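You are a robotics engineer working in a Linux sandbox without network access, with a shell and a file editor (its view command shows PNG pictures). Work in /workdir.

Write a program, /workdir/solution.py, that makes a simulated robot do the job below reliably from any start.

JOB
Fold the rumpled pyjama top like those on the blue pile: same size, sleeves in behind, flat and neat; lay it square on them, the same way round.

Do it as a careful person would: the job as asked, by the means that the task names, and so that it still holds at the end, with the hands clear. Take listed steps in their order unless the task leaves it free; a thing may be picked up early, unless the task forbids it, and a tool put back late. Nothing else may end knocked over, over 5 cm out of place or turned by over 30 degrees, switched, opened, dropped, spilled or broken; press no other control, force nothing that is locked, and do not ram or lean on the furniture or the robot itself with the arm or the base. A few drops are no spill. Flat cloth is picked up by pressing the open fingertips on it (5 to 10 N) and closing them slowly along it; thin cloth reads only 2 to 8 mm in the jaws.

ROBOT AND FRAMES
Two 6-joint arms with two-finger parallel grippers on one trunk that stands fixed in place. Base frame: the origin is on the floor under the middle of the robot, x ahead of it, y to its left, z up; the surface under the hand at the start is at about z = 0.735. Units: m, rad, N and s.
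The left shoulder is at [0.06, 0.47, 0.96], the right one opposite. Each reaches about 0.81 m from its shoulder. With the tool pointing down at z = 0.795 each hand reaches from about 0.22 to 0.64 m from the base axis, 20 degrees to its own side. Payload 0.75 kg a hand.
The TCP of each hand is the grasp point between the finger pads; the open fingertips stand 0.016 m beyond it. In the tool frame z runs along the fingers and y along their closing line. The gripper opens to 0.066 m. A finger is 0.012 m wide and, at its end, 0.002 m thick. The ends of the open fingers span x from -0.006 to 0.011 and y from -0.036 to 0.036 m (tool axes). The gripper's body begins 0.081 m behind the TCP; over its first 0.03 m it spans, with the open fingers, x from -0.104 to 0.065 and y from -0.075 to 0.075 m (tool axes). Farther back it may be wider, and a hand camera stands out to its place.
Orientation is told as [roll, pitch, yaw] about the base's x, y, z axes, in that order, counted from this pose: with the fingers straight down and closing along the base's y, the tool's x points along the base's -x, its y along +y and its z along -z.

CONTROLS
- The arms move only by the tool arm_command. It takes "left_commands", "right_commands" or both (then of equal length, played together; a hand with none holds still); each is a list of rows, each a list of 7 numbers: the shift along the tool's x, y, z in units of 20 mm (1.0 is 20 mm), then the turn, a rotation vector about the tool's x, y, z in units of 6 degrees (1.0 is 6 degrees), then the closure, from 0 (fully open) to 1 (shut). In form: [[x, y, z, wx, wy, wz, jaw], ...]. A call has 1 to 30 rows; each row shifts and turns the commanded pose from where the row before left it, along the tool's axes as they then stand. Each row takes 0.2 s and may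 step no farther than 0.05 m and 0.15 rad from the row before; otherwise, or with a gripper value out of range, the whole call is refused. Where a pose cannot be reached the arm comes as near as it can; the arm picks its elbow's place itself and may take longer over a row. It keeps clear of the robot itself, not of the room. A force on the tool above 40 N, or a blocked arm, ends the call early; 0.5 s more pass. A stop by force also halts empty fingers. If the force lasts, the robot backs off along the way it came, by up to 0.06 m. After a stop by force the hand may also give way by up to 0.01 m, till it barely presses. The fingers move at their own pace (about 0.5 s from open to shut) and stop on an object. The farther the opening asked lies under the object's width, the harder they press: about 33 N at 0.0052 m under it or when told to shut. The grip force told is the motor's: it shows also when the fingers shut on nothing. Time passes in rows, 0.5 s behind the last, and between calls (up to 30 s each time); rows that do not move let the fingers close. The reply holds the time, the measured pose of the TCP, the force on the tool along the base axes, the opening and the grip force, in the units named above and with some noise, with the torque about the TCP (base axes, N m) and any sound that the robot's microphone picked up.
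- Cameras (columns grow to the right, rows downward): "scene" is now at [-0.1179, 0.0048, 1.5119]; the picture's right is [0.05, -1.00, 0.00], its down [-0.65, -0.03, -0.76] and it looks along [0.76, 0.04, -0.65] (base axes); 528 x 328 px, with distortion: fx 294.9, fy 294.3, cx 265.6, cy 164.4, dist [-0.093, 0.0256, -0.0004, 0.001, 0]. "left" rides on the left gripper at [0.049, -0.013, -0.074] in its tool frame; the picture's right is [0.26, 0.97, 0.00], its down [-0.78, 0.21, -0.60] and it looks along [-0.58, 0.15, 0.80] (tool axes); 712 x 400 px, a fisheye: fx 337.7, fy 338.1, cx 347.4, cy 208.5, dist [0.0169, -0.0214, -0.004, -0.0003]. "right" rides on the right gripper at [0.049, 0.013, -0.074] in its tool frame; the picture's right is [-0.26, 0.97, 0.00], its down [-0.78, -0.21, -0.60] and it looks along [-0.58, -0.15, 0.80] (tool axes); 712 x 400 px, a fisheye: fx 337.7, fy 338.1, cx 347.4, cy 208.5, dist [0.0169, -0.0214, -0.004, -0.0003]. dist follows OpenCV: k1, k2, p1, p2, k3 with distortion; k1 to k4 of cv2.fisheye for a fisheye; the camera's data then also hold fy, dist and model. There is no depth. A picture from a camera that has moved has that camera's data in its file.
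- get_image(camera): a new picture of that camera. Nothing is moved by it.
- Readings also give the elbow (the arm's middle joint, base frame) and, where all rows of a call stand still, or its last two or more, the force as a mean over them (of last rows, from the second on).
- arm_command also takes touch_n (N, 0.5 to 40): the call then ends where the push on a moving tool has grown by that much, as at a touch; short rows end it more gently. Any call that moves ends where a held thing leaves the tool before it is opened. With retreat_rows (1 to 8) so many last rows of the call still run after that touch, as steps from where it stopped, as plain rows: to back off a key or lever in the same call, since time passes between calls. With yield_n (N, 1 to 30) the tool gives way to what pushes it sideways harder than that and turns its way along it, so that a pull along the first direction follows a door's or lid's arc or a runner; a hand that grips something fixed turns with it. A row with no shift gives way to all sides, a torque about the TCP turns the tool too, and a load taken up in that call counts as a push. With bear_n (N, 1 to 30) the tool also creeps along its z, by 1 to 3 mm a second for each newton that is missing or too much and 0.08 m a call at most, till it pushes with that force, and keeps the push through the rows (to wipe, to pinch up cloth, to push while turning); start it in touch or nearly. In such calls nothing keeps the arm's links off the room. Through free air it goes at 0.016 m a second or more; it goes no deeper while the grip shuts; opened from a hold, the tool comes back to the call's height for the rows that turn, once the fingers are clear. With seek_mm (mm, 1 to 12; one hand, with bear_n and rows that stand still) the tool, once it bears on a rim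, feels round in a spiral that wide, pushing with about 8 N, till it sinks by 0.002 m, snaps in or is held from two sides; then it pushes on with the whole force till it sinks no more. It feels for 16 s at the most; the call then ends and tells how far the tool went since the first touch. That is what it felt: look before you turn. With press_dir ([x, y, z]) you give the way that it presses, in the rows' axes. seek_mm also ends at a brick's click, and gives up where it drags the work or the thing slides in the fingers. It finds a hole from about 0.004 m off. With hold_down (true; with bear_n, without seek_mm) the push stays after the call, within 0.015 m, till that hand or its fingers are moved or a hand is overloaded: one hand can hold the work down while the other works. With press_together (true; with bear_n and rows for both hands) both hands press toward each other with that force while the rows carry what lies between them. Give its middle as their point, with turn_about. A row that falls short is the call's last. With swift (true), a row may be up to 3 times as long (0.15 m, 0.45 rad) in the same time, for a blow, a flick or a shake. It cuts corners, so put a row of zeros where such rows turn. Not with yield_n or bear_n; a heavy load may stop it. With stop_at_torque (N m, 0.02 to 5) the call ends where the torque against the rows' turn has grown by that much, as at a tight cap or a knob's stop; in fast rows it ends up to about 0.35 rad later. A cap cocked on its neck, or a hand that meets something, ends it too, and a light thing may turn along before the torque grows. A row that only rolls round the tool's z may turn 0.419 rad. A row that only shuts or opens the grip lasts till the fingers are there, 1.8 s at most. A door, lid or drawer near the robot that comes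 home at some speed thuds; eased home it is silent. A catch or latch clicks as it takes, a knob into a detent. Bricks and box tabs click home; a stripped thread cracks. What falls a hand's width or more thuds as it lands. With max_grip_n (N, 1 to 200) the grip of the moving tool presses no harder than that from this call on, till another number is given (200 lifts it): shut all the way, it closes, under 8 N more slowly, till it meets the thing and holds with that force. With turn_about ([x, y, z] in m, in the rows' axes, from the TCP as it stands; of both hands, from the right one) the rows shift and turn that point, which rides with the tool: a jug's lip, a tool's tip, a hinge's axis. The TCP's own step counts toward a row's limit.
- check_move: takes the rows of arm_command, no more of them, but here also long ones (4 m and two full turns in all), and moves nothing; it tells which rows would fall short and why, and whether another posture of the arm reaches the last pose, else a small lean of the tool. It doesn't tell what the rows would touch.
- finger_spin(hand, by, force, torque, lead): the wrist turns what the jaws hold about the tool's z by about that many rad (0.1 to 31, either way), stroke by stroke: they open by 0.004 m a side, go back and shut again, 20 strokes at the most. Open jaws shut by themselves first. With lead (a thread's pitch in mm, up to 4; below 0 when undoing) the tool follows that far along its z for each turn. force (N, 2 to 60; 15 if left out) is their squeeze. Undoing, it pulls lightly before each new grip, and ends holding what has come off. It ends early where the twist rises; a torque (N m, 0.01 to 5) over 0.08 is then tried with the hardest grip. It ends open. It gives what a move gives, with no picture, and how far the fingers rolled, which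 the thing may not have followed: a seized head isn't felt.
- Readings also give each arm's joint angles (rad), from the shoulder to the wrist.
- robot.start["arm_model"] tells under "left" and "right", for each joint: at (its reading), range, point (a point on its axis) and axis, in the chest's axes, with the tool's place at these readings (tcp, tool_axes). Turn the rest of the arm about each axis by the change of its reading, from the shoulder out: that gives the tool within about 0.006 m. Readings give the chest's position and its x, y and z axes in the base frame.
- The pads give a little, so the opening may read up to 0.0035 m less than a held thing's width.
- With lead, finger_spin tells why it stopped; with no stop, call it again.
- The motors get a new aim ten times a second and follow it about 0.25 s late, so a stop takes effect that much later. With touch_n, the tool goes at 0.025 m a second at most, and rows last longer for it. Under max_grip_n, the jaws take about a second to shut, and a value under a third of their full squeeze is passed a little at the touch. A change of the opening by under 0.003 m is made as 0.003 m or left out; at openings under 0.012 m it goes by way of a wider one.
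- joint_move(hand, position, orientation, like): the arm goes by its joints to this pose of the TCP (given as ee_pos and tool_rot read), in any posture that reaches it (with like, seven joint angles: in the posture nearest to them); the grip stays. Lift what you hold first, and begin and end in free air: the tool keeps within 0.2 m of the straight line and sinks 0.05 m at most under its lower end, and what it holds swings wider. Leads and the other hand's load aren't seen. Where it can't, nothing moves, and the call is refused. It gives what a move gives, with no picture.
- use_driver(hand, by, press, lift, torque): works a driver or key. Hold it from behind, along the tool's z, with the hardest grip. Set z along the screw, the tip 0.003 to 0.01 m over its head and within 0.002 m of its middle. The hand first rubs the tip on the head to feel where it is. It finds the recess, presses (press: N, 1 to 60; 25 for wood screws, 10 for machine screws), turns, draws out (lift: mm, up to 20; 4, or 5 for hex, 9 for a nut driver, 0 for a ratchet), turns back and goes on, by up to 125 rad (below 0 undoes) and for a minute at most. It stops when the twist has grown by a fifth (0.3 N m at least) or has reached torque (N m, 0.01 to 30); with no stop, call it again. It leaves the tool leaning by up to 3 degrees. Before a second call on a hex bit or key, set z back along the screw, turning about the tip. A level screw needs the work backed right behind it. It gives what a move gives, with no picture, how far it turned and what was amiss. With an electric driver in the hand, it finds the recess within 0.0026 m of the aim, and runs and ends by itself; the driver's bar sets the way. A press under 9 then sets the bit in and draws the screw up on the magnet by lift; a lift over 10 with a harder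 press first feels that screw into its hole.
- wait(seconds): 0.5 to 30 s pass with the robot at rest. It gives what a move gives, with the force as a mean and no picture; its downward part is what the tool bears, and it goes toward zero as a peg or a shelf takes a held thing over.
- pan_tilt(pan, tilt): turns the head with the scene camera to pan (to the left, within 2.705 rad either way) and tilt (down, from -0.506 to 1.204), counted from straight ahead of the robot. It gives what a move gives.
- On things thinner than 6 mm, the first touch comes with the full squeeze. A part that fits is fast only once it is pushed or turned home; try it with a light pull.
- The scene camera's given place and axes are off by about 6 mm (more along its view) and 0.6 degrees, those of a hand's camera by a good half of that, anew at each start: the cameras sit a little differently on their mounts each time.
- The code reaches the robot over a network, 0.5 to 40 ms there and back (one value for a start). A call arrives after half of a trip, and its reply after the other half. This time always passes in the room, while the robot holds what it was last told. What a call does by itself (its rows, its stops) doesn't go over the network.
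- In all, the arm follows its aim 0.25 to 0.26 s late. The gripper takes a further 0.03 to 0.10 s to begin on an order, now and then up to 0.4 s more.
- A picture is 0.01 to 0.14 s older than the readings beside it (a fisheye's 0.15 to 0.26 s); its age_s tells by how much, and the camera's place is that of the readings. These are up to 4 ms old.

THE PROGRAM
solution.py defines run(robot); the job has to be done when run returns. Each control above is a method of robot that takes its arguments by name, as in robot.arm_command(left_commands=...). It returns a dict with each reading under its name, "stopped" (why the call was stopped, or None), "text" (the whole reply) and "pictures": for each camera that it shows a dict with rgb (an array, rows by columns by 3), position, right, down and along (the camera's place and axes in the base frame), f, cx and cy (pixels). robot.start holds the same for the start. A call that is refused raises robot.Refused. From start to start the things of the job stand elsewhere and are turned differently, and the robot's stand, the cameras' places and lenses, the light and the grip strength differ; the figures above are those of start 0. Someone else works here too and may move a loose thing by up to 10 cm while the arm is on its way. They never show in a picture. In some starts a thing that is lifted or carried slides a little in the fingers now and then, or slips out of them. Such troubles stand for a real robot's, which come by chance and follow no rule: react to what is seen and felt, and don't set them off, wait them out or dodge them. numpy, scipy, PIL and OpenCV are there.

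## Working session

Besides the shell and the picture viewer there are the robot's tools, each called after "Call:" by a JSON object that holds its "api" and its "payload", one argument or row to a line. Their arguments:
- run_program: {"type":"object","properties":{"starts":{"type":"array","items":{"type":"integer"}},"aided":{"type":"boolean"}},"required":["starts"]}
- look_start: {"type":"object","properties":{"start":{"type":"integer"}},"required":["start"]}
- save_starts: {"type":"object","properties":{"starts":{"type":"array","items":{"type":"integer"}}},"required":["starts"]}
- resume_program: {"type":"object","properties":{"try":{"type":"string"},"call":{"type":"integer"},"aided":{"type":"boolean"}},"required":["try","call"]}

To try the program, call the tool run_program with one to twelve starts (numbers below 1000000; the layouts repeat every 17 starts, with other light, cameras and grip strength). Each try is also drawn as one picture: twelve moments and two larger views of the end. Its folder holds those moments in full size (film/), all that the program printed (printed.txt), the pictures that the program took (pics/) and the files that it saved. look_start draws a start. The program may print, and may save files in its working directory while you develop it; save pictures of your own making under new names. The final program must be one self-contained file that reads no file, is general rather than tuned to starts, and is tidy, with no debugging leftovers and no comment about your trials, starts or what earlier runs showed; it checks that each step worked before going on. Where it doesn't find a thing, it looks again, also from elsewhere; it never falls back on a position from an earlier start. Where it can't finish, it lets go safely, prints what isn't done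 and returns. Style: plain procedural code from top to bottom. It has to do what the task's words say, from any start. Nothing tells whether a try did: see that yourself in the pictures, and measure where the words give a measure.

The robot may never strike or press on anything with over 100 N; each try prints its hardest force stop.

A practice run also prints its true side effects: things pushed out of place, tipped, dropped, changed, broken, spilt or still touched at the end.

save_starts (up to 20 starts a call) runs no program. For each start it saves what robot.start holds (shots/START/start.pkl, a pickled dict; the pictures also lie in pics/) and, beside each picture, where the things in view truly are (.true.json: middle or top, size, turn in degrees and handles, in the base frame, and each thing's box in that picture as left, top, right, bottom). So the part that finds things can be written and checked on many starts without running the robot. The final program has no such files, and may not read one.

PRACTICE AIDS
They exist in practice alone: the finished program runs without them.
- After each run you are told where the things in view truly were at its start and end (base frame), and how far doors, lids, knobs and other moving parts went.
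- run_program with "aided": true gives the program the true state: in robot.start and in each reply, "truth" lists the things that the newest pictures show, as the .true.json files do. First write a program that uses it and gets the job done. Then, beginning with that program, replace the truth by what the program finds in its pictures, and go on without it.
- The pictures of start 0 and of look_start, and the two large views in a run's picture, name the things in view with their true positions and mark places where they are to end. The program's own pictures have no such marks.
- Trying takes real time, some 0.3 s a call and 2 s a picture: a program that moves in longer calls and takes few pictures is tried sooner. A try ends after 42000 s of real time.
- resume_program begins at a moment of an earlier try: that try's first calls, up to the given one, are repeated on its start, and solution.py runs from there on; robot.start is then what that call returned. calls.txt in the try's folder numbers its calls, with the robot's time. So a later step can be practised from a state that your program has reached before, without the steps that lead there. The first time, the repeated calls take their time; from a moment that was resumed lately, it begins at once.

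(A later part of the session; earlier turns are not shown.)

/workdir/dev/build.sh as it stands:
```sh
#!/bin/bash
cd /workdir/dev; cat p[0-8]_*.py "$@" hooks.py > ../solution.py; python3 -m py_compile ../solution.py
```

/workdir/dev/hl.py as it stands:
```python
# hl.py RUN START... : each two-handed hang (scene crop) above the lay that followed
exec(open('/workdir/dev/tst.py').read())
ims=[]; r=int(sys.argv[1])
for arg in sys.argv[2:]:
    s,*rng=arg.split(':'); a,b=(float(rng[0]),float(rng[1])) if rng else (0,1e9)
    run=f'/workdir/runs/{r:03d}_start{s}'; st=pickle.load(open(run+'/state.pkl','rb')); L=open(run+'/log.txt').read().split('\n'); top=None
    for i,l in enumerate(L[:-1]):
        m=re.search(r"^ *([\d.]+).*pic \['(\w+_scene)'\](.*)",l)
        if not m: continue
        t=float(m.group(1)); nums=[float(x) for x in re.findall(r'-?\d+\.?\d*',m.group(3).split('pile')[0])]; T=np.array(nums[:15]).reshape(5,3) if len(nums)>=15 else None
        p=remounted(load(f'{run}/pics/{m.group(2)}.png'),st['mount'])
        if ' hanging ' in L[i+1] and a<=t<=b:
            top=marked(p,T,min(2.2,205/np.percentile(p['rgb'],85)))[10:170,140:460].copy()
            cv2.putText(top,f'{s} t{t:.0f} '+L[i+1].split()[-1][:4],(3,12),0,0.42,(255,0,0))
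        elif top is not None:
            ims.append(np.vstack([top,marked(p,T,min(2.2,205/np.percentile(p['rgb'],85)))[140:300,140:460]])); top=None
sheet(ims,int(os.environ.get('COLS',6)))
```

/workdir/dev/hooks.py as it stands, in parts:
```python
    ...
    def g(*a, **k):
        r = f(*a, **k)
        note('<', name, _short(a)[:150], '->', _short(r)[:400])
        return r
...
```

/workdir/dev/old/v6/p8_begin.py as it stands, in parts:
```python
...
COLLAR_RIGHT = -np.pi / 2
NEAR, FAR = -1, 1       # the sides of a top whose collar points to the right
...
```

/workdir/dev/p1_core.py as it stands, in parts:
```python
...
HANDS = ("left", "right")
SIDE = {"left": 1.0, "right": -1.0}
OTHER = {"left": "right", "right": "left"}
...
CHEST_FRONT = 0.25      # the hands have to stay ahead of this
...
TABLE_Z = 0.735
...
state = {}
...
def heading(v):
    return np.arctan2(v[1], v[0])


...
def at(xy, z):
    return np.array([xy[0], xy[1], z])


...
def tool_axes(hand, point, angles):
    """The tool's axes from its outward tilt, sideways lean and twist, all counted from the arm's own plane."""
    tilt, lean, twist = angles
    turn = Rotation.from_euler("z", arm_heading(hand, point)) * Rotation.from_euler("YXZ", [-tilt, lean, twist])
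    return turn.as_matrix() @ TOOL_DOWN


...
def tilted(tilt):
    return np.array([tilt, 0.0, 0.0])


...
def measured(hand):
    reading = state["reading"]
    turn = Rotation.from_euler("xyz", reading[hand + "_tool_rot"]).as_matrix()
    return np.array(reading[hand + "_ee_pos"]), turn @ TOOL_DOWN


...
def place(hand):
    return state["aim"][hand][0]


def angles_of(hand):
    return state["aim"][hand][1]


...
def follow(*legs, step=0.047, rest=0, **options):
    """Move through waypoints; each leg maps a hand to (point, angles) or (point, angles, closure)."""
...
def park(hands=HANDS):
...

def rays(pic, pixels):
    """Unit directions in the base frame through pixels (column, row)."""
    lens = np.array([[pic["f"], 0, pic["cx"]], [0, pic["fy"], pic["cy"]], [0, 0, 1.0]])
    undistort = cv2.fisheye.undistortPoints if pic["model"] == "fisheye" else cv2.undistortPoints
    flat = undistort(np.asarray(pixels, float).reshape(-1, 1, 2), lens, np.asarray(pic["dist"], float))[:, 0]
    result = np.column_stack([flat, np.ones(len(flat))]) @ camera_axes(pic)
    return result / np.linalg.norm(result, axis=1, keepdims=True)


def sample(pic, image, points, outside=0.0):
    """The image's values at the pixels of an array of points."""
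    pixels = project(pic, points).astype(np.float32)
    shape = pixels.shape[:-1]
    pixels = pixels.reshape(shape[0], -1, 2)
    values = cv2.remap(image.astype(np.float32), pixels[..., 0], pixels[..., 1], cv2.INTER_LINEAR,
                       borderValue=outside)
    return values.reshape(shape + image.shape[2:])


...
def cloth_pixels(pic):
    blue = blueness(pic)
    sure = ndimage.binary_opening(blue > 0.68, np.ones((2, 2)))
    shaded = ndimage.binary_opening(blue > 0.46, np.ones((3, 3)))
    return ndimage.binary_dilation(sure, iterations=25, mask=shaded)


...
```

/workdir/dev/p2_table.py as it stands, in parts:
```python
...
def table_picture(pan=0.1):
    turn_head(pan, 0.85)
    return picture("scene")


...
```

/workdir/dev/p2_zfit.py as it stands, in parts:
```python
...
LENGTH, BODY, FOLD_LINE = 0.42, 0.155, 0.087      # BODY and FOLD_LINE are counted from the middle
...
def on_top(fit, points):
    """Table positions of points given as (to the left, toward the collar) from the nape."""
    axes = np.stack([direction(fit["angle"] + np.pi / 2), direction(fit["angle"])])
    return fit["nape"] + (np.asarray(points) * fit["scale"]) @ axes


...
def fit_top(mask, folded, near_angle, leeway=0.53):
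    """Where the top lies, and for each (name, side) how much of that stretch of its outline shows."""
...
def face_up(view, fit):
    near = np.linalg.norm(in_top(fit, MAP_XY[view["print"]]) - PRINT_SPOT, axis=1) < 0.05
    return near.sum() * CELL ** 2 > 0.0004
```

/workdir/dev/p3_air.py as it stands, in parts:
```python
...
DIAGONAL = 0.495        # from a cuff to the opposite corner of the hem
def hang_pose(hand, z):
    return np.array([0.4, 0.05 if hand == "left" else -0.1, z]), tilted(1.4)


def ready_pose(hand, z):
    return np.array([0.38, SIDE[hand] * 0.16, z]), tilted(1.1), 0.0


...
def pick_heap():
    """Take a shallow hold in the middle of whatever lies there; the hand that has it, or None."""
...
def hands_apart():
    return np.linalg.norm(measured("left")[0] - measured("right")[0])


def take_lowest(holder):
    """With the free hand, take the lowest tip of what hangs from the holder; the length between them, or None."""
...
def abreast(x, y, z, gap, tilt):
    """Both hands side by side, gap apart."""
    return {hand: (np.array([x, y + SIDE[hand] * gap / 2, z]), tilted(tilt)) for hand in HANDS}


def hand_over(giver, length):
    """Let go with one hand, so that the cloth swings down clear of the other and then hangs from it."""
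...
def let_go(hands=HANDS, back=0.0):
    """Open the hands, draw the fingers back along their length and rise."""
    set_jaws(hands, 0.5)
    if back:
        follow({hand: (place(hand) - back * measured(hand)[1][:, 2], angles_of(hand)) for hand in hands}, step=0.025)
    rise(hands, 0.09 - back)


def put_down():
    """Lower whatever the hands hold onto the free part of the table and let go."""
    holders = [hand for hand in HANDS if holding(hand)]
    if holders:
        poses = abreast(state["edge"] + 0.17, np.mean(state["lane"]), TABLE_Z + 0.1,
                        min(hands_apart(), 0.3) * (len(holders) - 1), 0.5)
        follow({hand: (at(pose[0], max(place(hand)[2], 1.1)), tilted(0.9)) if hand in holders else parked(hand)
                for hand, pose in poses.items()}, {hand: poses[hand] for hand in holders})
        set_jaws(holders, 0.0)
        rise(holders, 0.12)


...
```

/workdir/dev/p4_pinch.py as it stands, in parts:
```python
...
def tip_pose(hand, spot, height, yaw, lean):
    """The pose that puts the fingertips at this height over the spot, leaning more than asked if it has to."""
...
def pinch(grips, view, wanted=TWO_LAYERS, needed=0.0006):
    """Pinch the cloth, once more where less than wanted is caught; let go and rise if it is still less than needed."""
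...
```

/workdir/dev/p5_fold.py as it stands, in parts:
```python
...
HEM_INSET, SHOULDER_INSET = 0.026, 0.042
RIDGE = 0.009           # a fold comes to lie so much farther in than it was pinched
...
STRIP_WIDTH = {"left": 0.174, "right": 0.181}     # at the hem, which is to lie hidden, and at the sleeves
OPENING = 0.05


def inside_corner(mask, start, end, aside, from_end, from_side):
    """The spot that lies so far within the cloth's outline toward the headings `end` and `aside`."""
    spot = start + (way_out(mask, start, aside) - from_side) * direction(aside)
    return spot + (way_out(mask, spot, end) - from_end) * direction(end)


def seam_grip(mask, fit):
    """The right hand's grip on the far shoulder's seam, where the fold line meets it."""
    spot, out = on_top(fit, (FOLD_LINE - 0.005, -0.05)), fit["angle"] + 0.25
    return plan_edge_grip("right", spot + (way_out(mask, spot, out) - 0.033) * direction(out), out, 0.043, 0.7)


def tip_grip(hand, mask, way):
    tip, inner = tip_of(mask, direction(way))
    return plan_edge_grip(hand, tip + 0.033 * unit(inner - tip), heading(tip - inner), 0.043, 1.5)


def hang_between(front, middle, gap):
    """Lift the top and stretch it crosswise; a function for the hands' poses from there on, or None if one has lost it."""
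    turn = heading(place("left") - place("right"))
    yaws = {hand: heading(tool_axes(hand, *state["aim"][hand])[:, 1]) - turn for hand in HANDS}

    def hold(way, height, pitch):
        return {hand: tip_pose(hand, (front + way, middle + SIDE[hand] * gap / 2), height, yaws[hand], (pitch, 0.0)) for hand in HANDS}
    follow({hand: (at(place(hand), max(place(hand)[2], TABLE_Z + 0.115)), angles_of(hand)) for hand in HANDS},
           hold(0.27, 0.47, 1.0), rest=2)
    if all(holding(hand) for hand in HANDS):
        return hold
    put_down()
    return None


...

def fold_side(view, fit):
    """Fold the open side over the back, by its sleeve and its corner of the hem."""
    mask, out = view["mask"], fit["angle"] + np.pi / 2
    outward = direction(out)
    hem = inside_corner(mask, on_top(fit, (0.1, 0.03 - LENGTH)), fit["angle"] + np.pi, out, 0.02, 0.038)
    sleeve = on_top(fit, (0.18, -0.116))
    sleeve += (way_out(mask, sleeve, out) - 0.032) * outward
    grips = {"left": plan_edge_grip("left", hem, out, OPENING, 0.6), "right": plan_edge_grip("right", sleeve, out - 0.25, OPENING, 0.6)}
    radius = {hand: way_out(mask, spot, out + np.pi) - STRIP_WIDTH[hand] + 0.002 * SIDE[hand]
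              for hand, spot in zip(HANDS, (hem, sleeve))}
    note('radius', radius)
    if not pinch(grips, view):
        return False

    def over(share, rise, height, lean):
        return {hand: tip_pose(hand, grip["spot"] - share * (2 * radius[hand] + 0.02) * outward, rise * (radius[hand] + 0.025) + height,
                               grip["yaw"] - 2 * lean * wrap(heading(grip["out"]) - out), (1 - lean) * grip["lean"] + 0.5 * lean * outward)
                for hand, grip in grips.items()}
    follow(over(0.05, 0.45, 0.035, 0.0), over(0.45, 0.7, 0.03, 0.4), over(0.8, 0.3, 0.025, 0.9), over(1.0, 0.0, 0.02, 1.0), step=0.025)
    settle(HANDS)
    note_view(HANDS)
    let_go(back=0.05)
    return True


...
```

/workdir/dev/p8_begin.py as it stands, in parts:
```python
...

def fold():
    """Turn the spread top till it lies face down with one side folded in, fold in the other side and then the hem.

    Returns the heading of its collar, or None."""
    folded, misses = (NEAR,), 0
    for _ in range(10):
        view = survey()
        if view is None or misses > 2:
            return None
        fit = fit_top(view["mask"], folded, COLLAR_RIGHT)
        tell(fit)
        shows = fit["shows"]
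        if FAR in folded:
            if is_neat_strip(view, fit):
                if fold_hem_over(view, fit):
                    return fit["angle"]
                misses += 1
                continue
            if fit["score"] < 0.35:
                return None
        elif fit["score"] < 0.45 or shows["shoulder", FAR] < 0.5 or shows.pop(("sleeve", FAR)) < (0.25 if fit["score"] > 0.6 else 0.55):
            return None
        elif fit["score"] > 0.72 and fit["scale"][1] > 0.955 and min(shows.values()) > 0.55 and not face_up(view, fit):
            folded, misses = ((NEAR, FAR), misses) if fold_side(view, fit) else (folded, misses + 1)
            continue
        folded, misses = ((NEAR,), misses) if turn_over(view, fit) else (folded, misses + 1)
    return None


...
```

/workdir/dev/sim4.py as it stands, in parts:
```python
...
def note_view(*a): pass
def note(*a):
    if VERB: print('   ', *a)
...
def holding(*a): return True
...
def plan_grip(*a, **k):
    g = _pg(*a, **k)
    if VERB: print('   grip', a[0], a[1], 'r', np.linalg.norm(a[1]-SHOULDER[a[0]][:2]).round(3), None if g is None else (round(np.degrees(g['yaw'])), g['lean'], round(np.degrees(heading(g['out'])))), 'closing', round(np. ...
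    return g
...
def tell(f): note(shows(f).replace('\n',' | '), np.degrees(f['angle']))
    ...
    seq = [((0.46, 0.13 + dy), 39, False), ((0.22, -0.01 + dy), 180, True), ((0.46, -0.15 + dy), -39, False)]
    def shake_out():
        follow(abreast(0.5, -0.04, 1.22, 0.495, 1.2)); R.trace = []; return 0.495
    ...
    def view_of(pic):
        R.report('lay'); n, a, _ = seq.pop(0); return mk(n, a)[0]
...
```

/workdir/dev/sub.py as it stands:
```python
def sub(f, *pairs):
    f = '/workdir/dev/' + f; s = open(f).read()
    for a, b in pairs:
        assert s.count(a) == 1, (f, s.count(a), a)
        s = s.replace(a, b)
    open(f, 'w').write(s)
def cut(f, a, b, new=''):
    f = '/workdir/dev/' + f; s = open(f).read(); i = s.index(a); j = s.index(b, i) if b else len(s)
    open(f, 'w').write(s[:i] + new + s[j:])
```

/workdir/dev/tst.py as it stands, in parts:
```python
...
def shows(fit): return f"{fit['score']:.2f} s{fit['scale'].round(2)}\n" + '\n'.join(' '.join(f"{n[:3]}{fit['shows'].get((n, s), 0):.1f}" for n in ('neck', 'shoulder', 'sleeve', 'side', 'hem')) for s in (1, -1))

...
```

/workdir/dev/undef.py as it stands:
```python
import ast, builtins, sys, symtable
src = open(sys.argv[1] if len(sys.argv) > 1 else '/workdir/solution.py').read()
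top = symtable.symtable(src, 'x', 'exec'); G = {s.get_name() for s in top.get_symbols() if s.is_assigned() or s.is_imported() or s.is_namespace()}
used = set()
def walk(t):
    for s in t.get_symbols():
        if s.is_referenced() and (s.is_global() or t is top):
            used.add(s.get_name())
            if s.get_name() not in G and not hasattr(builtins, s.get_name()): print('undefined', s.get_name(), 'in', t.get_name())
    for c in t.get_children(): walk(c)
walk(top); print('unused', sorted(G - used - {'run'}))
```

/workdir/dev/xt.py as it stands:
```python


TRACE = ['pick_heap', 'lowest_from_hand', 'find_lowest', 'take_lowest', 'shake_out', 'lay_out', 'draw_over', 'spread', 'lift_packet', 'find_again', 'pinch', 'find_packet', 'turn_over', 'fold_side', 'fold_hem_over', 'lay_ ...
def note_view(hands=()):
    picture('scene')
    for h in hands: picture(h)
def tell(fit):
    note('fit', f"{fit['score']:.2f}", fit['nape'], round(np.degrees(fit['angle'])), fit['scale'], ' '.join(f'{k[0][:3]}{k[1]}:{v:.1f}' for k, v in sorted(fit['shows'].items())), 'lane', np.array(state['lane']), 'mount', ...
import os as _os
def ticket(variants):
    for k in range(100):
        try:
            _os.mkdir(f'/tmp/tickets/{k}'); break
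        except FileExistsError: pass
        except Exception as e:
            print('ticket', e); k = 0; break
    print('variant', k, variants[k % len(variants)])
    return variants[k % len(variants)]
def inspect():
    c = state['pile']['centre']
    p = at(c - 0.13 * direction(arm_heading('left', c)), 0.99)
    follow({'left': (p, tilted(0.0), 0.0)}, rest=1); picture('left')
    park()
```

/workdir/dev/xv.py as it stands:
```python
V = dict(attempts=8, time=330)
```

View /workdir/pics/b.png

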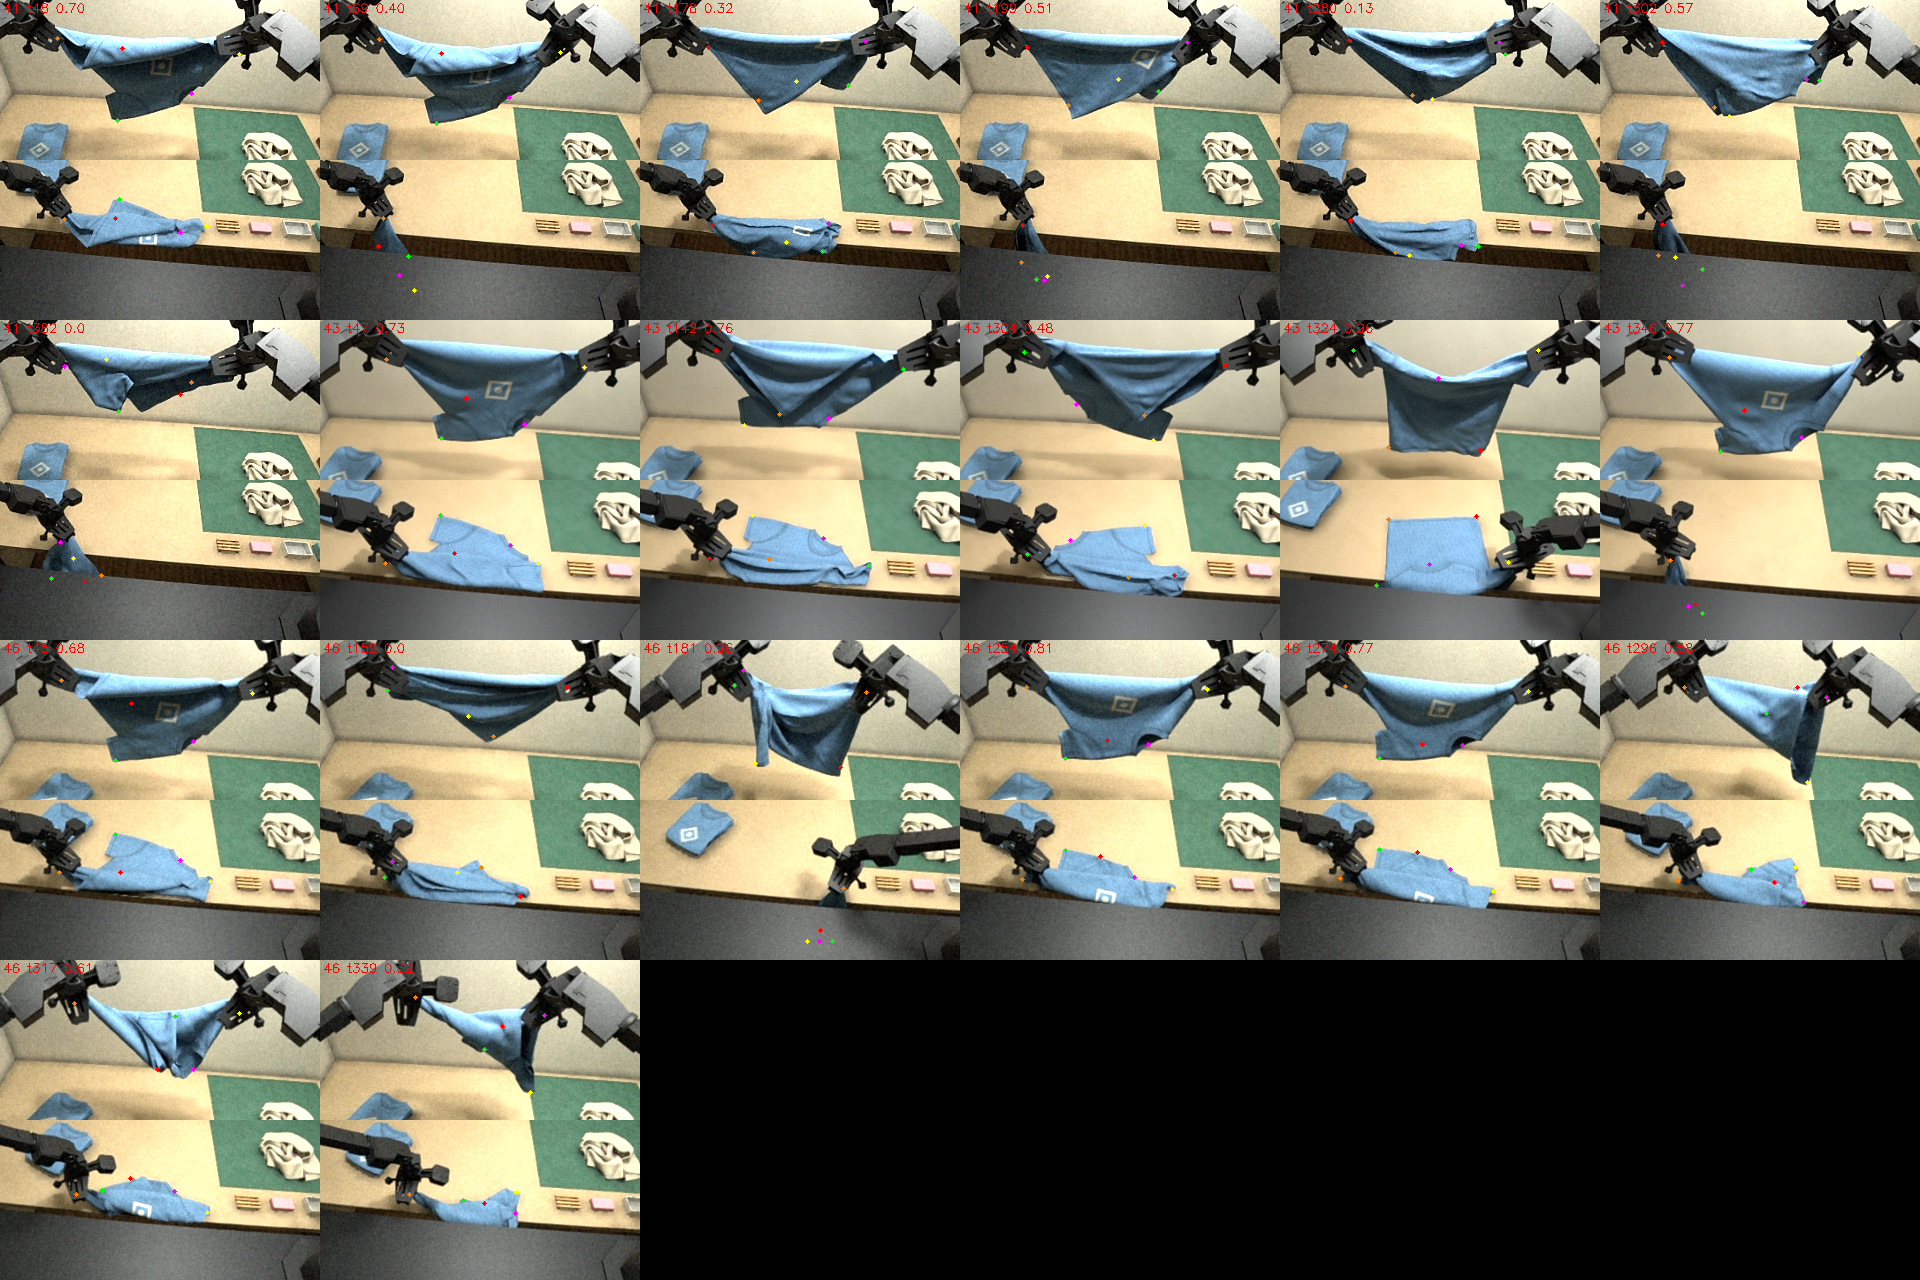

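View /workdir/pics/a.png

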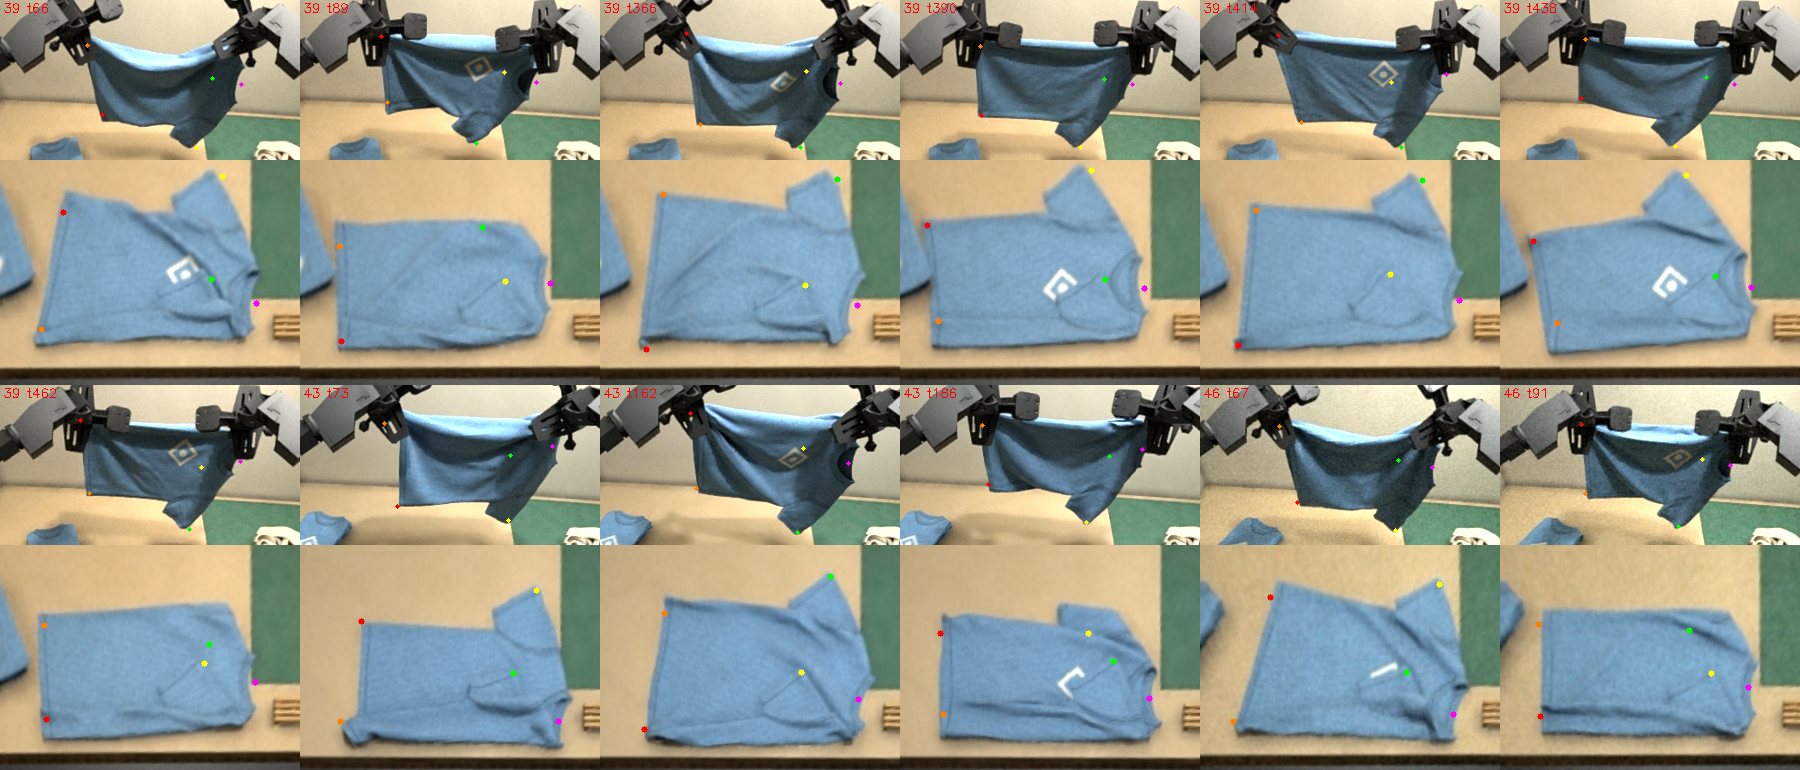

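```bash
cd /workdir/dev; cat > hh.py <<'EOF'
import re,sys,glob,numpy as np
np.set_printoptions(precision=3,suppress=True)
for r in sys.argv[1:]:
  for run in sorted(glob.glob(f'/workdir/runs/{int(r):03d}_start*')):
    L=open(run+'/log.txt').read().split('\n'); pend=None
    for i,l in enumerate(L):
        m=re.search(r"#\d+ \d+ +l\[(.*?)\].* r\[(.*?)\]",l)
        if m: H=np.array([[float(x) for x in g.split()] for g in m.groups()])
        m=re.search(r"^ *([\d.]+).*pic \['(\w+_scene)'\](.*)",l)
        if m:
            nums=[float(x) for x in re.findall(r'-?\d+\.?\d*',m.group(3).split('pile')[0])]
            if len(nums)>=15 and 'H' in dir(): T=np.array(nums[:15]).reshape(5,3); HH=H.copy(); t=m.group(1)
        if (('< draw_over' in l) or (int(r)<39 and '< turn_over' in l and 'True' in l[-8:])) and HH[0,2]>1.1:
            c=T[2+T[2:4,2].argmin()]; h=T[T[:2,2].argmin()]
            pend=f'{run[-11:]} t{t} cuff drop {HH[:,2].mean()-0.008-c[2]:.3f} dx {c[0]-HH[:,0].mean():.3f} hem drop {HH[:,2].mean()-0.008-h[2]:.3f} dx {h[0]-HH[:,0].mean():.3f}'
        elif pend and ' fit ' in l:
            print(pend, '->', l.split()[3], re.search(r'sle1:\S+',l).group(0) if 'sle1' in l else '', 'cuff x', T[2:4,0].max()); pend=None
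EOF
python3 hh.py 37 38 39
```

```text
037_start18 t74.2 cuff drop 0.343 dx -0.007 hem drop 0.283 dx 0.007 -> 0.70 sle1:1.0 cuff x 0.618
037_start18 t102.7 cuff drop 0.303 dx -0.028 hem drop 0.210 dx 0.003 -> 0.80 sle1:0.5 cuff x 0.584
037_start21 t211.9 cuff drop 0.335 dx -0.022 hem drop 0.212 dx -0.015 -> 0.47 sle1:0.8 cuff x 0.647
037_start21 t240.4 cuff drop 0.309 dx -0.034 hem drop 0.241 dx -0.035 -> 0.49 sle1:0.0 cuff x 0.591
037_start23 t96.5 cuff drop 0.330 dx 0.002 hem drop 0.297 dx 0.013 -> 0.73 sle1:1.0 cuff x 0.609
037_start23 t121.0 cuff drop 0.321 dx -0.014 hem drop 0.256 dx 0.012 -> 0.75 sle1:0.9 cuff x 0.604
037_start27 t71.0 cuff drop 0.358 dx -0.008 hem drop 0.284 dx 0.004 -> 0.72 sle1:1.0 cuff x 0.631
037_start27 t94.8 cuff drop 0.324 dx -0.018 hem drop 0.227 dx 0.007 -> 0.91 sle1:0.9 cuff x 0.608
037_start30 t70.2 cuff drop 0.349 dx -0.003 hem drop 0.296 dx 0.004 -> 0.67 sle1:0.7 cuff x 0.625
037_start30 t94.4 cuff drop 0.326 dx -0.012 hem drop 0.236 dx 0.006 -> 0.98 sle1:1.0 cuff x 0.602
038_start18 t69.0 cuff drop 0.330 dx -0.022 hem drop 0.300 dx -0.022 -> 0.76 sle1:1.0 cuff x 0.606
038_start18 t93.6 cuff drop 0.302 dx -0.011 hem drop 0.235 dx -0.003 -> 0.89 sle1:1.0 cuff x 0.586
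038_start19 t67.8 cuff drop 0.333 dx -0.003 hem drop 0.287 dx -0.007 -> 0.73 sle1:1.0 cuff x 0.619
038_start19 t91.8 cuff drop 0.318 dx -0.007 hem drop 0.224 dx 0.011 -> 0.86 sle1:0.7 cuff x 0.601
038_start19 t135.9 cuff drop 0.292 dx -0.019 hem drop 0.228 dx -0.038 -> 0.64 sle1:0.4 cuff x 0.542
038_start19 t159.4 cuff drop 0.280 dx -0.027 hem drop 0.211 dx 0.067 -> 0.61 sle1:0.0 cuff x 0.549
038_start19 t322.7 cuff drop 0.303 dx -0.019 hem drop -0.004 dx 0.014 -> 0.29 sle1:0.4 cuff x 0.563
038_start21 t112.5 cuff drop 0.344 dx -0.019 hem drop 0.143 dx -0.000 -> 0.40 sle1:0.0 cuff x 0.632
038_start21 t375.5 cuff drop 0.358 dx -0.002 hem drop 0.262 dx 0.036 -> 0.63 sle1:0.9 cuff x 0.644
038_start21 t399.6 cuff drop 0.313 dx -0.035 hem drop 0.257 dx 0.018 -> 0.54 sle1:0.0 cuff x 0.566
038_start24 t78.4 cuff drop 0.375 dx -0.020 hem drop 0.266 dx -0.011 -> 0.57 sle1:0.5 cuff x 0.553
038_start24 t253.9 cuff drop 0.319 dx 0.001 hem drop 0.006 dx 0.009 -> 0.36 sle1:1.0 cuff x 0.595
038_start25 t74.3 cuff drop 0.329 dx -0.011 hem drop 0.287 dx -0.010 -> 0.76 sle1:1.0 cuff x 0.612
038_start25 t97.1 cuff drop 0.305 dx -0.017 hem drop 0.236 dx 0.014 -> 0.87 sle1:0.7 cuff x 0.584
039_start39 t65.8 cuff drop 0.358 dx -0.002 hem drop 0.269 dx 0.029 -> 0.66 sle1:1.0 cuff x 0.628
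039_start39 t89.4 cuff drop 0.328 dx -0.017 hem drop 0.203 dx 0.006 -> 0.67 sle1:0.0 cuff x 0.526
039_start39 t366.4 cuff drop 0.357 dx -0.006 hem drop 0.306 dx 0.019 -> 0.67 sle1:1.0 cuff x 0.622
039_start39 t389.9 cuff drop 0.353 dx -0.006 hem drop 0.245 dx -0.002 -> 0.68 sle1:0.6 cuff x 0.64
039_start39 t413.6 cuff drop 0.330 dx -0.027 hem drop 0.289 dx 0.017 -> 0.75 sle1:1.0 cuff x 0.619
039_start39 t438.2 cuff drop 0.343 dx -0.016 hem drop 0.212 dx 0.037 -> 0.84 sle1:0.8 cuff x 0.63
039_start39 t461.8 cuff drop 0.320 dx -0.024 hem drop 0.221 dx 0.004 -> 0.81 sle1:0.1 cuff x 0.462
039_start43 t73.4 cuff drop 0.316 dx 0.009 hem drop 0.231 dx -0.052 -> 0.63 sle1:0.1 cuff x 0.57
039_start43 t162.1 cuff drop 0.344 dx -0.025 hem drop 0.225 dx 0.014 -> 0.62 sle1:0.9 cuff x 0.598
039_start43 t186.4 cuff drop 0.297 dx -0.030 hem drop 0.200 dx 0.003 -> 0.77 sle1:0.1 cuff x 0.484
039_start46 t67.0 cuff drop 0.338 dx -0.013 hem drop 0.274 dx 0.018 -> 0.70 sle1:0.9 cuff x 0.582
039_start46 t90.9 cuff drop 0.318 dx -0.016 hem drop 0.219 dx 0.004 -> 0.83 sle1:0.1 cuff x 0.489
```

```bash
cd /workdir/dev; cat > /tmp/e.py <<'EOF'
from sub import *
cut('p5_fold.py', 'def hang_between', 'def fold_side', '''def hang_between(middle, gap):
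    """Lift the top and stretch it crosswise; a function for the hands' poses from there on, or None if one has lost it."""
    front, turn = max(state["edge"] - 0.017, CHEST_FRONT), heading(place("left") - place("right"))
    yaws = {hand: heading(tool_axes(hand, *state["aim"][hand])[:, 1]) - turn for hand in HANDS}

    def hold(way, height, pitch):
        return {hand: tip_pose(hand, (front + way, middle + SIDE[hand] * gap / 2), height, yaws[hand], (pitch, 0.0)) for hand in HANDS}
    follow({hand: (at(place(hand), max(place(hand)[2], TABLE_Z + 0.115)), angles_of(hand)) for hand in HANDS},
           hold(0.27, 0.47, 1.0), rest=2)
    if all(holding(hand) for hand in HANDS):
        return hold
    put_down()
    return None


def lay_out(gap):
    """Draw the top onto the table and let go with one hand; that hand, or None."""
    hold = hang_between(state["lane"][0] + 0.01 + DIAGONAL / 2, gap)
    if hold is None:
        return None
    upper, lower = hanging_widths()
    hand = "left" if lower > 0.9 * upper else "right"       # at an even width it hangs from both sleeves
    follow(*[hold(*step) for step in SWEEP + [(0.07, 0.08, 0.3), (0.0, 0.058, 0.0)]])
    let_go([hand])
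    park([hand])
    return hand


def draw_over(gap):
    """Draw the top onto the table by the held fold line: it lies turned over, with that side folded onto it."""
    hem = max(min(state["lane"][1] - 0.036, 0.14), state["lane"][0] + 0.048 + gap)
    hold = hang_between(hem - gap / 2, gap)
    if hold is not None:
        note_view()
        follow(*[hold(*step) for step in SWEEP + [(0.095, 0.05, 0.42), (0.045, 0.018, 0.3)]])
        let_go()


def turn_over(view, fit):
    """Take both ends of the far fold line and turn the top over; False if the pinch failed."""
    across, closed = fit["angle"] + np.pi / 2, FAR in fit["folded"]
    spots = {"left": inside_corner(view["mask"], on_top(fit, (0.05, 0.05 - LENGTH)), fit["angle"] + np.pi, across, HEM_INSET,
                                   0.011 if closed else BODY - FOLD_LINE - RIDGE / 2),
             "right": on_top(fit, (FOLD_LINE + RIDGE - 0.02 * closed, -SHOULDER_INSET))}
    grips = {hand: plan_grip(hand, spot, across, OPENING, 1.5) for hand, spot in spots.items()}
    if not pinch(grips, view):
        return False
    draw_over(np.clip(np.linalg.norm(grips["left"]["spot"] - grips["right"]["spot"]) + 0.016, 0.36, 0.41))
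    return True


def spread():
    """Lay the top out, changing one hold at a time, till the left hand has the hem and the right one a shoulder.

    True if it was then drawn onto the table with its collar to the right."""
    gap = shake_out()
    for _ in range(4):
        hand, gap = gap and lay_out(gap), None
        for _ in range(2):
            view = hand and view_of(table_picture())
            if not view:
                break
            fit = fit_top(view["mask"], (), COLLAR_RIGHT + 0.47, 0.8)
            tell(fit)
            if hand == "right" and fit["score"] > 0.35 and min(fit["shows"][part, FAR] for part in ("shoulder", "sleeve")) > 0.55:
                if min(fit["shows"][part, FAR] for part in ("hem", "side")) > 0.6:
                    let_go(["left"])
                    return turn_over(view, fit)
                if pinch({hand: seam_grip(view["mask"], fit)}, view):
                    draw_over(0.385)
                    return True
            elif pinch({hand: tip_grip(hand, view["mask"], 0.6 if hand == "left" else -0.35)}, view):
                gap = min(hands_apart() + 0.04, DIAGONAL - 0.015)
                break
    put_down()
    return False


''')
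sub('p5_fold.py', ('OPENING = 0.05\n', '''OPENING = 0.05
SWEEP = [(0.47, 0.365, 1.1), (0.335, 0.28, 0.9)]  # way out, height and pitch: shallow, so that the lowest tip trails
'''))
cut('p3_air.py', 'def shake_out', None, '''def hanging_widths():
    """How wide the top is a little below the hands that stretch it, and farther down."""
    pic, middle = table_picture(), (measured("left")[0] + measured("right")[0]) / 2
    drop, aside = np.meshgrid([0.11, 0.2], np.arange(-0.25, 0.25, 0.002), indexing="ij")
    lines = middle + np.dstack([np.full(drop.shape, 0.02), aside, -drop])
    widths = 0.002 * sample(pic, ndimage.binary_fill_holes(cloth_pixels(pic)), lines).sum(axis=1)
    note('hanging', *widths)
    return widths


def shake_out():
    """Hang the top from its lowest tips in turn till it hangs wide between two far ends; their distance, or None."""
    holder = pick_heap()
    if holder is None:
        return None
    follow({holder: hang_pose(holder, 1.4), OTHER[holder]: ready_pose(OTHER[holder], 1.12)})
    for turn in range(6):
        length = take_lowest(holder)
        if length is None:
            break
        if length > 0.36 and turn:
            gap = min(length + 0.06, DIAGONAL)
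            follow(abreast(0.5, -0.04, 1.22, gap, 1.2), rest=2)
            if hanging_widths()[1] > 0.145:
                return gap
        holder = hand_over(holder, length)
    put_down()
    return None
''')
sub('p3_air.py', ('poses = abreast(state["edge"] + 0.17,', 'poses = abreast(state["edge"] + 0.2,'), ('max(place(hand)[2], 1.1)), tilted(0.9))', 'max(place(hand)[2], 1.28)), tilted(1.0))'))
sub('p8_begin.py', ('''        elif fit["score"] < 0.45 or shows["shoulder", FAR] < 0.5 or shows.pop(("sleeve", FAR)) < (0.25 if fit["score"] > 0.6 else 0.55):
            return None
        elif fit["score"] > 0.72 and fit["scale"][1] > 0.955 and min(shows.values()) > 0.55 and not face_up(view, fit):
''', '''        elif fit["score"] < 0.5 or fit["shows"]["shoulder", FAR] < 0.5:
            return None
        elif lies_flat(fit) and not face_up(view, fit):
'''), ('''        shows = fit["shows"]
''', ''), ('def fold():', '''def lies_flat(fit):
    return (fit["score"] > 0.72 and fit["scale"][1] > 0.955
            and all(share > (0.3 if name == "sleeve" else 0.55) for (name, _), share in fit["shows"].items()))


def fold():'))
cut('p1_core.py', 'def rays(', 'def sample(')
sub('hl.py', ("        if ' hanging ' in L[i+1] and a<=t<=b:\n", "        if ' hanging ' in L[i+1] and a<=t<=b:\n"))
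EOF
PYTHONPATH=. python3 /tmp/e.py; sed -i 's/def hangs_square(): R.report(.hang.); return seq\[0\]\[2\]/def hanging_widths(): R.report("hang"); return (1, 1.0 * seq[0][2])/' sim4.py; python3 sim4.py; echo "V = dict(attempts=8, time=260)" > xv.py; ./build.sh xt.py xv.py; python3 undef.py
```

```text
lay                        t 16.9 elbow=0.520r@14.8 q5=0.461r@5.2 q4=0.745l@8.3 q6=0.810r@8.3 low=0.149l@8.3 wall=0.346l@5.2 q2=2.204r@14.8
lay                        t 36.7 elbow=0.518r@34.6 q5=0.578r@27.9 q4=0.780l@27.9 q6=0.890r@27.9 low=0.096r@21.5 wall=0.344l@24.2 q2=2.179r@34.6
False
end                        t 40.1 elbow=0.463l@39.2 q5=0.657l@36.7 q4=0.111l@36.7 q6=0.262l@39.2 low=0.150l@36.7 wall=0.319l@39.2 q2=2.179r@38.5
lay                        t 17.5 elbow=0.511r@15.2 q5=0.461r@5.2 q4=0.983r@8.3 q6=0.844r@8.3 low=0.152l@8.3 wall=0.389l@8.3 q2=2.204r@15.2
lay                        t 37.9 elbow=0.511r@35.6 q5=0.503l@28.5 q4=0.973r@28.5 q6=0.828r@28.5 low=0.087r@22.3 wall=0.389l@25.0 q2=2.183r@35.6
lay                        t 58.5 elbow=0.510r@56.2 q5=0.500l@49.1 q4=0.964r@49.1 q6=1.122l@49.1 low=0.060r@42.9 wall=0.369l@45.6 q2=2.175r@56.2
True
end                        t 76.6 elbow=0.497r@58.5 q5=0.447l@69.7 q4=1.497r@69.7 q6=1.475l@66.2 low=0.069l@69.7 wall=0.348l@66.2 q2=2.112r@58.5
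unused ['rays', 'ticket']  File "/tmp/e.py", line 121
    ''', ''), ('def fold():', '''def lies_flat(fit):
                              ^
SyntaxError: unterminated triple-quoted string literal (detected at line 128)
```

```bash
cd /workdir/dev; sed -i "s/^def fold():'))/def fold():'''))/" /tmp/e.py; PYTHONPATH=. python3 /tmp/e.py; python3 sim4.py v | cut -c1-150;  ./build.sh xt.py xv.py; python3 undef.py
```

```text
hang                       t 7.3 elbow=0.472r@5.2 q5=0.461r@5.2 q4=0.654l@5.2 q6=0.366r@5.2 low=0.446l@5.2 wall=0.346l@5.2 q2=1.588r@5.2
lay                        t 16.7 elbow=0.521r@13.6 q5=0.544r@7.3 q4=0.777l@7.3 q6=0.748r@7.3 low=0.142l@7.3 wall=0.340l@7.3 q2=2.204r@13.6
    0.21 s[0.99 0.95] | nec0.8 sho0.1 sle0.0 sid0.8 hem0.2 | nec0.2 sho0.0 sle0.5 sid0.2 hem0.0 -47.86872540466049
   grip right [ 0.529 -0.115] r 0.588 (51, array([0.037, 0.047]), -39) closing -39
hang                       t 27.7 elbow=0.488r@16.7 q5=0.710l@24.0 q4=0.664l@24.0 q6=0.510r@24.0 low=0.096r@21.3 wall=0.346l@24.0 q2=2.114r@16.7
lay                        t 37.1 elbow=0.524l@34.2 q5=0.583l@27.7 q4=0.783l@27.7 q6=0.879r@27.7 low=0.142l@27.7 wall=0.588l@34.2 q2=2.204l@34.2
    0.39 s[0.99 1.01] | nec0.4 sho1.0 sle0.8 sid0.7 hem1.0 | nec0.3 sho0.3 sle0.0 sid0.0 hem0.0 -30.331029504109374
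   grip left [0.632 0.136] r 0.662 (-45, array([ 0.325, -0.325]), 45) closing 45
hang                       t 48.3 elbow=0.482l@37.1 q5=0.751r@44.8 q4=0.630l@44.8 q6=0.754l@44.8 low=0.066l@42.1 wall=0.559l@37.1 q2=2.107l@37.1
lay                        t 57.3 elbow=0.519r@54.8 q5=0.588r@48.3 q4=0.735l@48.3 q6=1.129l@48.3 low=0.149r@48.3 wall=0.314l@48.3 q2=2.179r@54.8
    0.57 s[0.98 0.95] | nec0.9 sho1.0 sle1.0 sid0.9 hem0.0 | nec0.8 sho1.0 sle0.7 sid0.1 hem0.0 -36.798046550803534
   grip right [ 0.501 -0.056] r 0.605 (68, array([0.061, 0.148]), -22) closing -22
True
end                        t 74.6 elbow=0.494r@57.3 q5=0.437r@68.3 q4=1.163l@68.3 q6=1.012r@68.3 low=0.087l@68.3 wall=0.306l@64.8 q2=2.108r@57.3
hang                       t 7.3 elbow=0.472r@5.2 q5=0.461r@5.2 q4=0.636r@5.2 q6=0.384r@5.2 low=0.445l@5.2 wall=0.382l@5.2 q2=1.588r@5.2
lay                        t 17.3 elbow=0.516r@14.0 q5=0.490r@7.3 q4=1.362r@7.3 q6=1.018r@7.3 low=0.142l@7.3 wall=0.386l@7.3 q2=2.204r@14.0
    0.18 s[1.01 0.97] | nec0.2 sho0.0 sle0.0 sid0.8 hem0.0 | nec0.8 sho0.3 sle0.2 sid0.0 hem0.0 -29.228469026043175
   grip right [ 0.529 -0.067] r 0.618 (51, array([0.125, 0.156]), -39) closing -39
hang                       t 28.3 elbow=0.492r@17.3 q5=0.709l@24.8 q4=0.618r@24.8 q6=0.467l@24.8 low=0.087r@22.1 wall=0.390l@24.8 q2=2.125r@17.3
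lay                        t 37.9 elbow=0.510l@35.2 q5=0.507r@28.3 q4=1.469r@28.3 q6=1.218r@28.3 low=0.141l@28.3 wall=0.588l@35.2 q2=2.204l@35.2
    0.33 s[0.99 1.01] | nec0.4 sho1.0 sle0.8 sid0.7 hem0.3 | nec0.3 sho0.3 sle0.0 sid0.1 hem0.0 -30.457431351579846
   grip left [0.632 0.184] r 0.639 (-45, array([ 0.24, -0.24]), 45) closing 45
hang                       t 48.9 elbow=0.480l@37.9 q5=0.821r@45.4 q4=0.616r@45.4 q6=0.573l@45.4 low=0.078l@42.7 wall=0.560l@37.9 q2=2.092l@37.9
lay                        t 58.5 elbow=0.515r@55.8 q5=0.504r@48.9 q4=1.402r@48.9 q6=0.885l@48.9 low=0.146r@48.9 wall=0.360l@48.9 q2=2.183r@55.8
    0.47 s[1.01 1.01] | nec1.0 sho1.0 sle1.0 sid0.6 hem0.0 | nec1.0 sho1.0 sle0.2 sid0.0 hem0.0 -39.05188963565259
   grip right [ 0.499 -0.018] r 0.63 (65, array([0.117, 0.254]), -25) closing -25
True
end                        t 76.2 elbow=0.497r@58.5 q5=0.460l@69.7 q4=1.492r@69.7 q6=1.013r@69.7 low=0.082r@63.5 wall=0.353l@66.2 q2=2.119r@58.5
unused ['ticket']
```

```bash
cd /workdir/dev; cat > /tmp/e.py <<'EOF'
from sub import *
sub('p5_fold.py', ('''        return {hand: tip_pose(hand, (front + way, middle + SIDE[hand] * gap / 2), height, yaws[hand], (pitch, 0.0)) for hand in HANDS}
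''', '''        x = min(front + way, 0.735)
        return {hand: tip_pose(hand, (x, middle + SIDE[hand] * gap / 2), height, yaws[hand], (pitch, 0.0)) for hand in HANDS}
'''), ('hands_apart() + 0.04, DIAGONAL', 'hands_apart() + 0.025, DIAGONAL'))
EOF
PYTHONPATH=. python3 /tmp/e.py; ./build.sh xt.py xv.py; cat xv.py
```

```text
V = dict(attempts=8, time=260)
```

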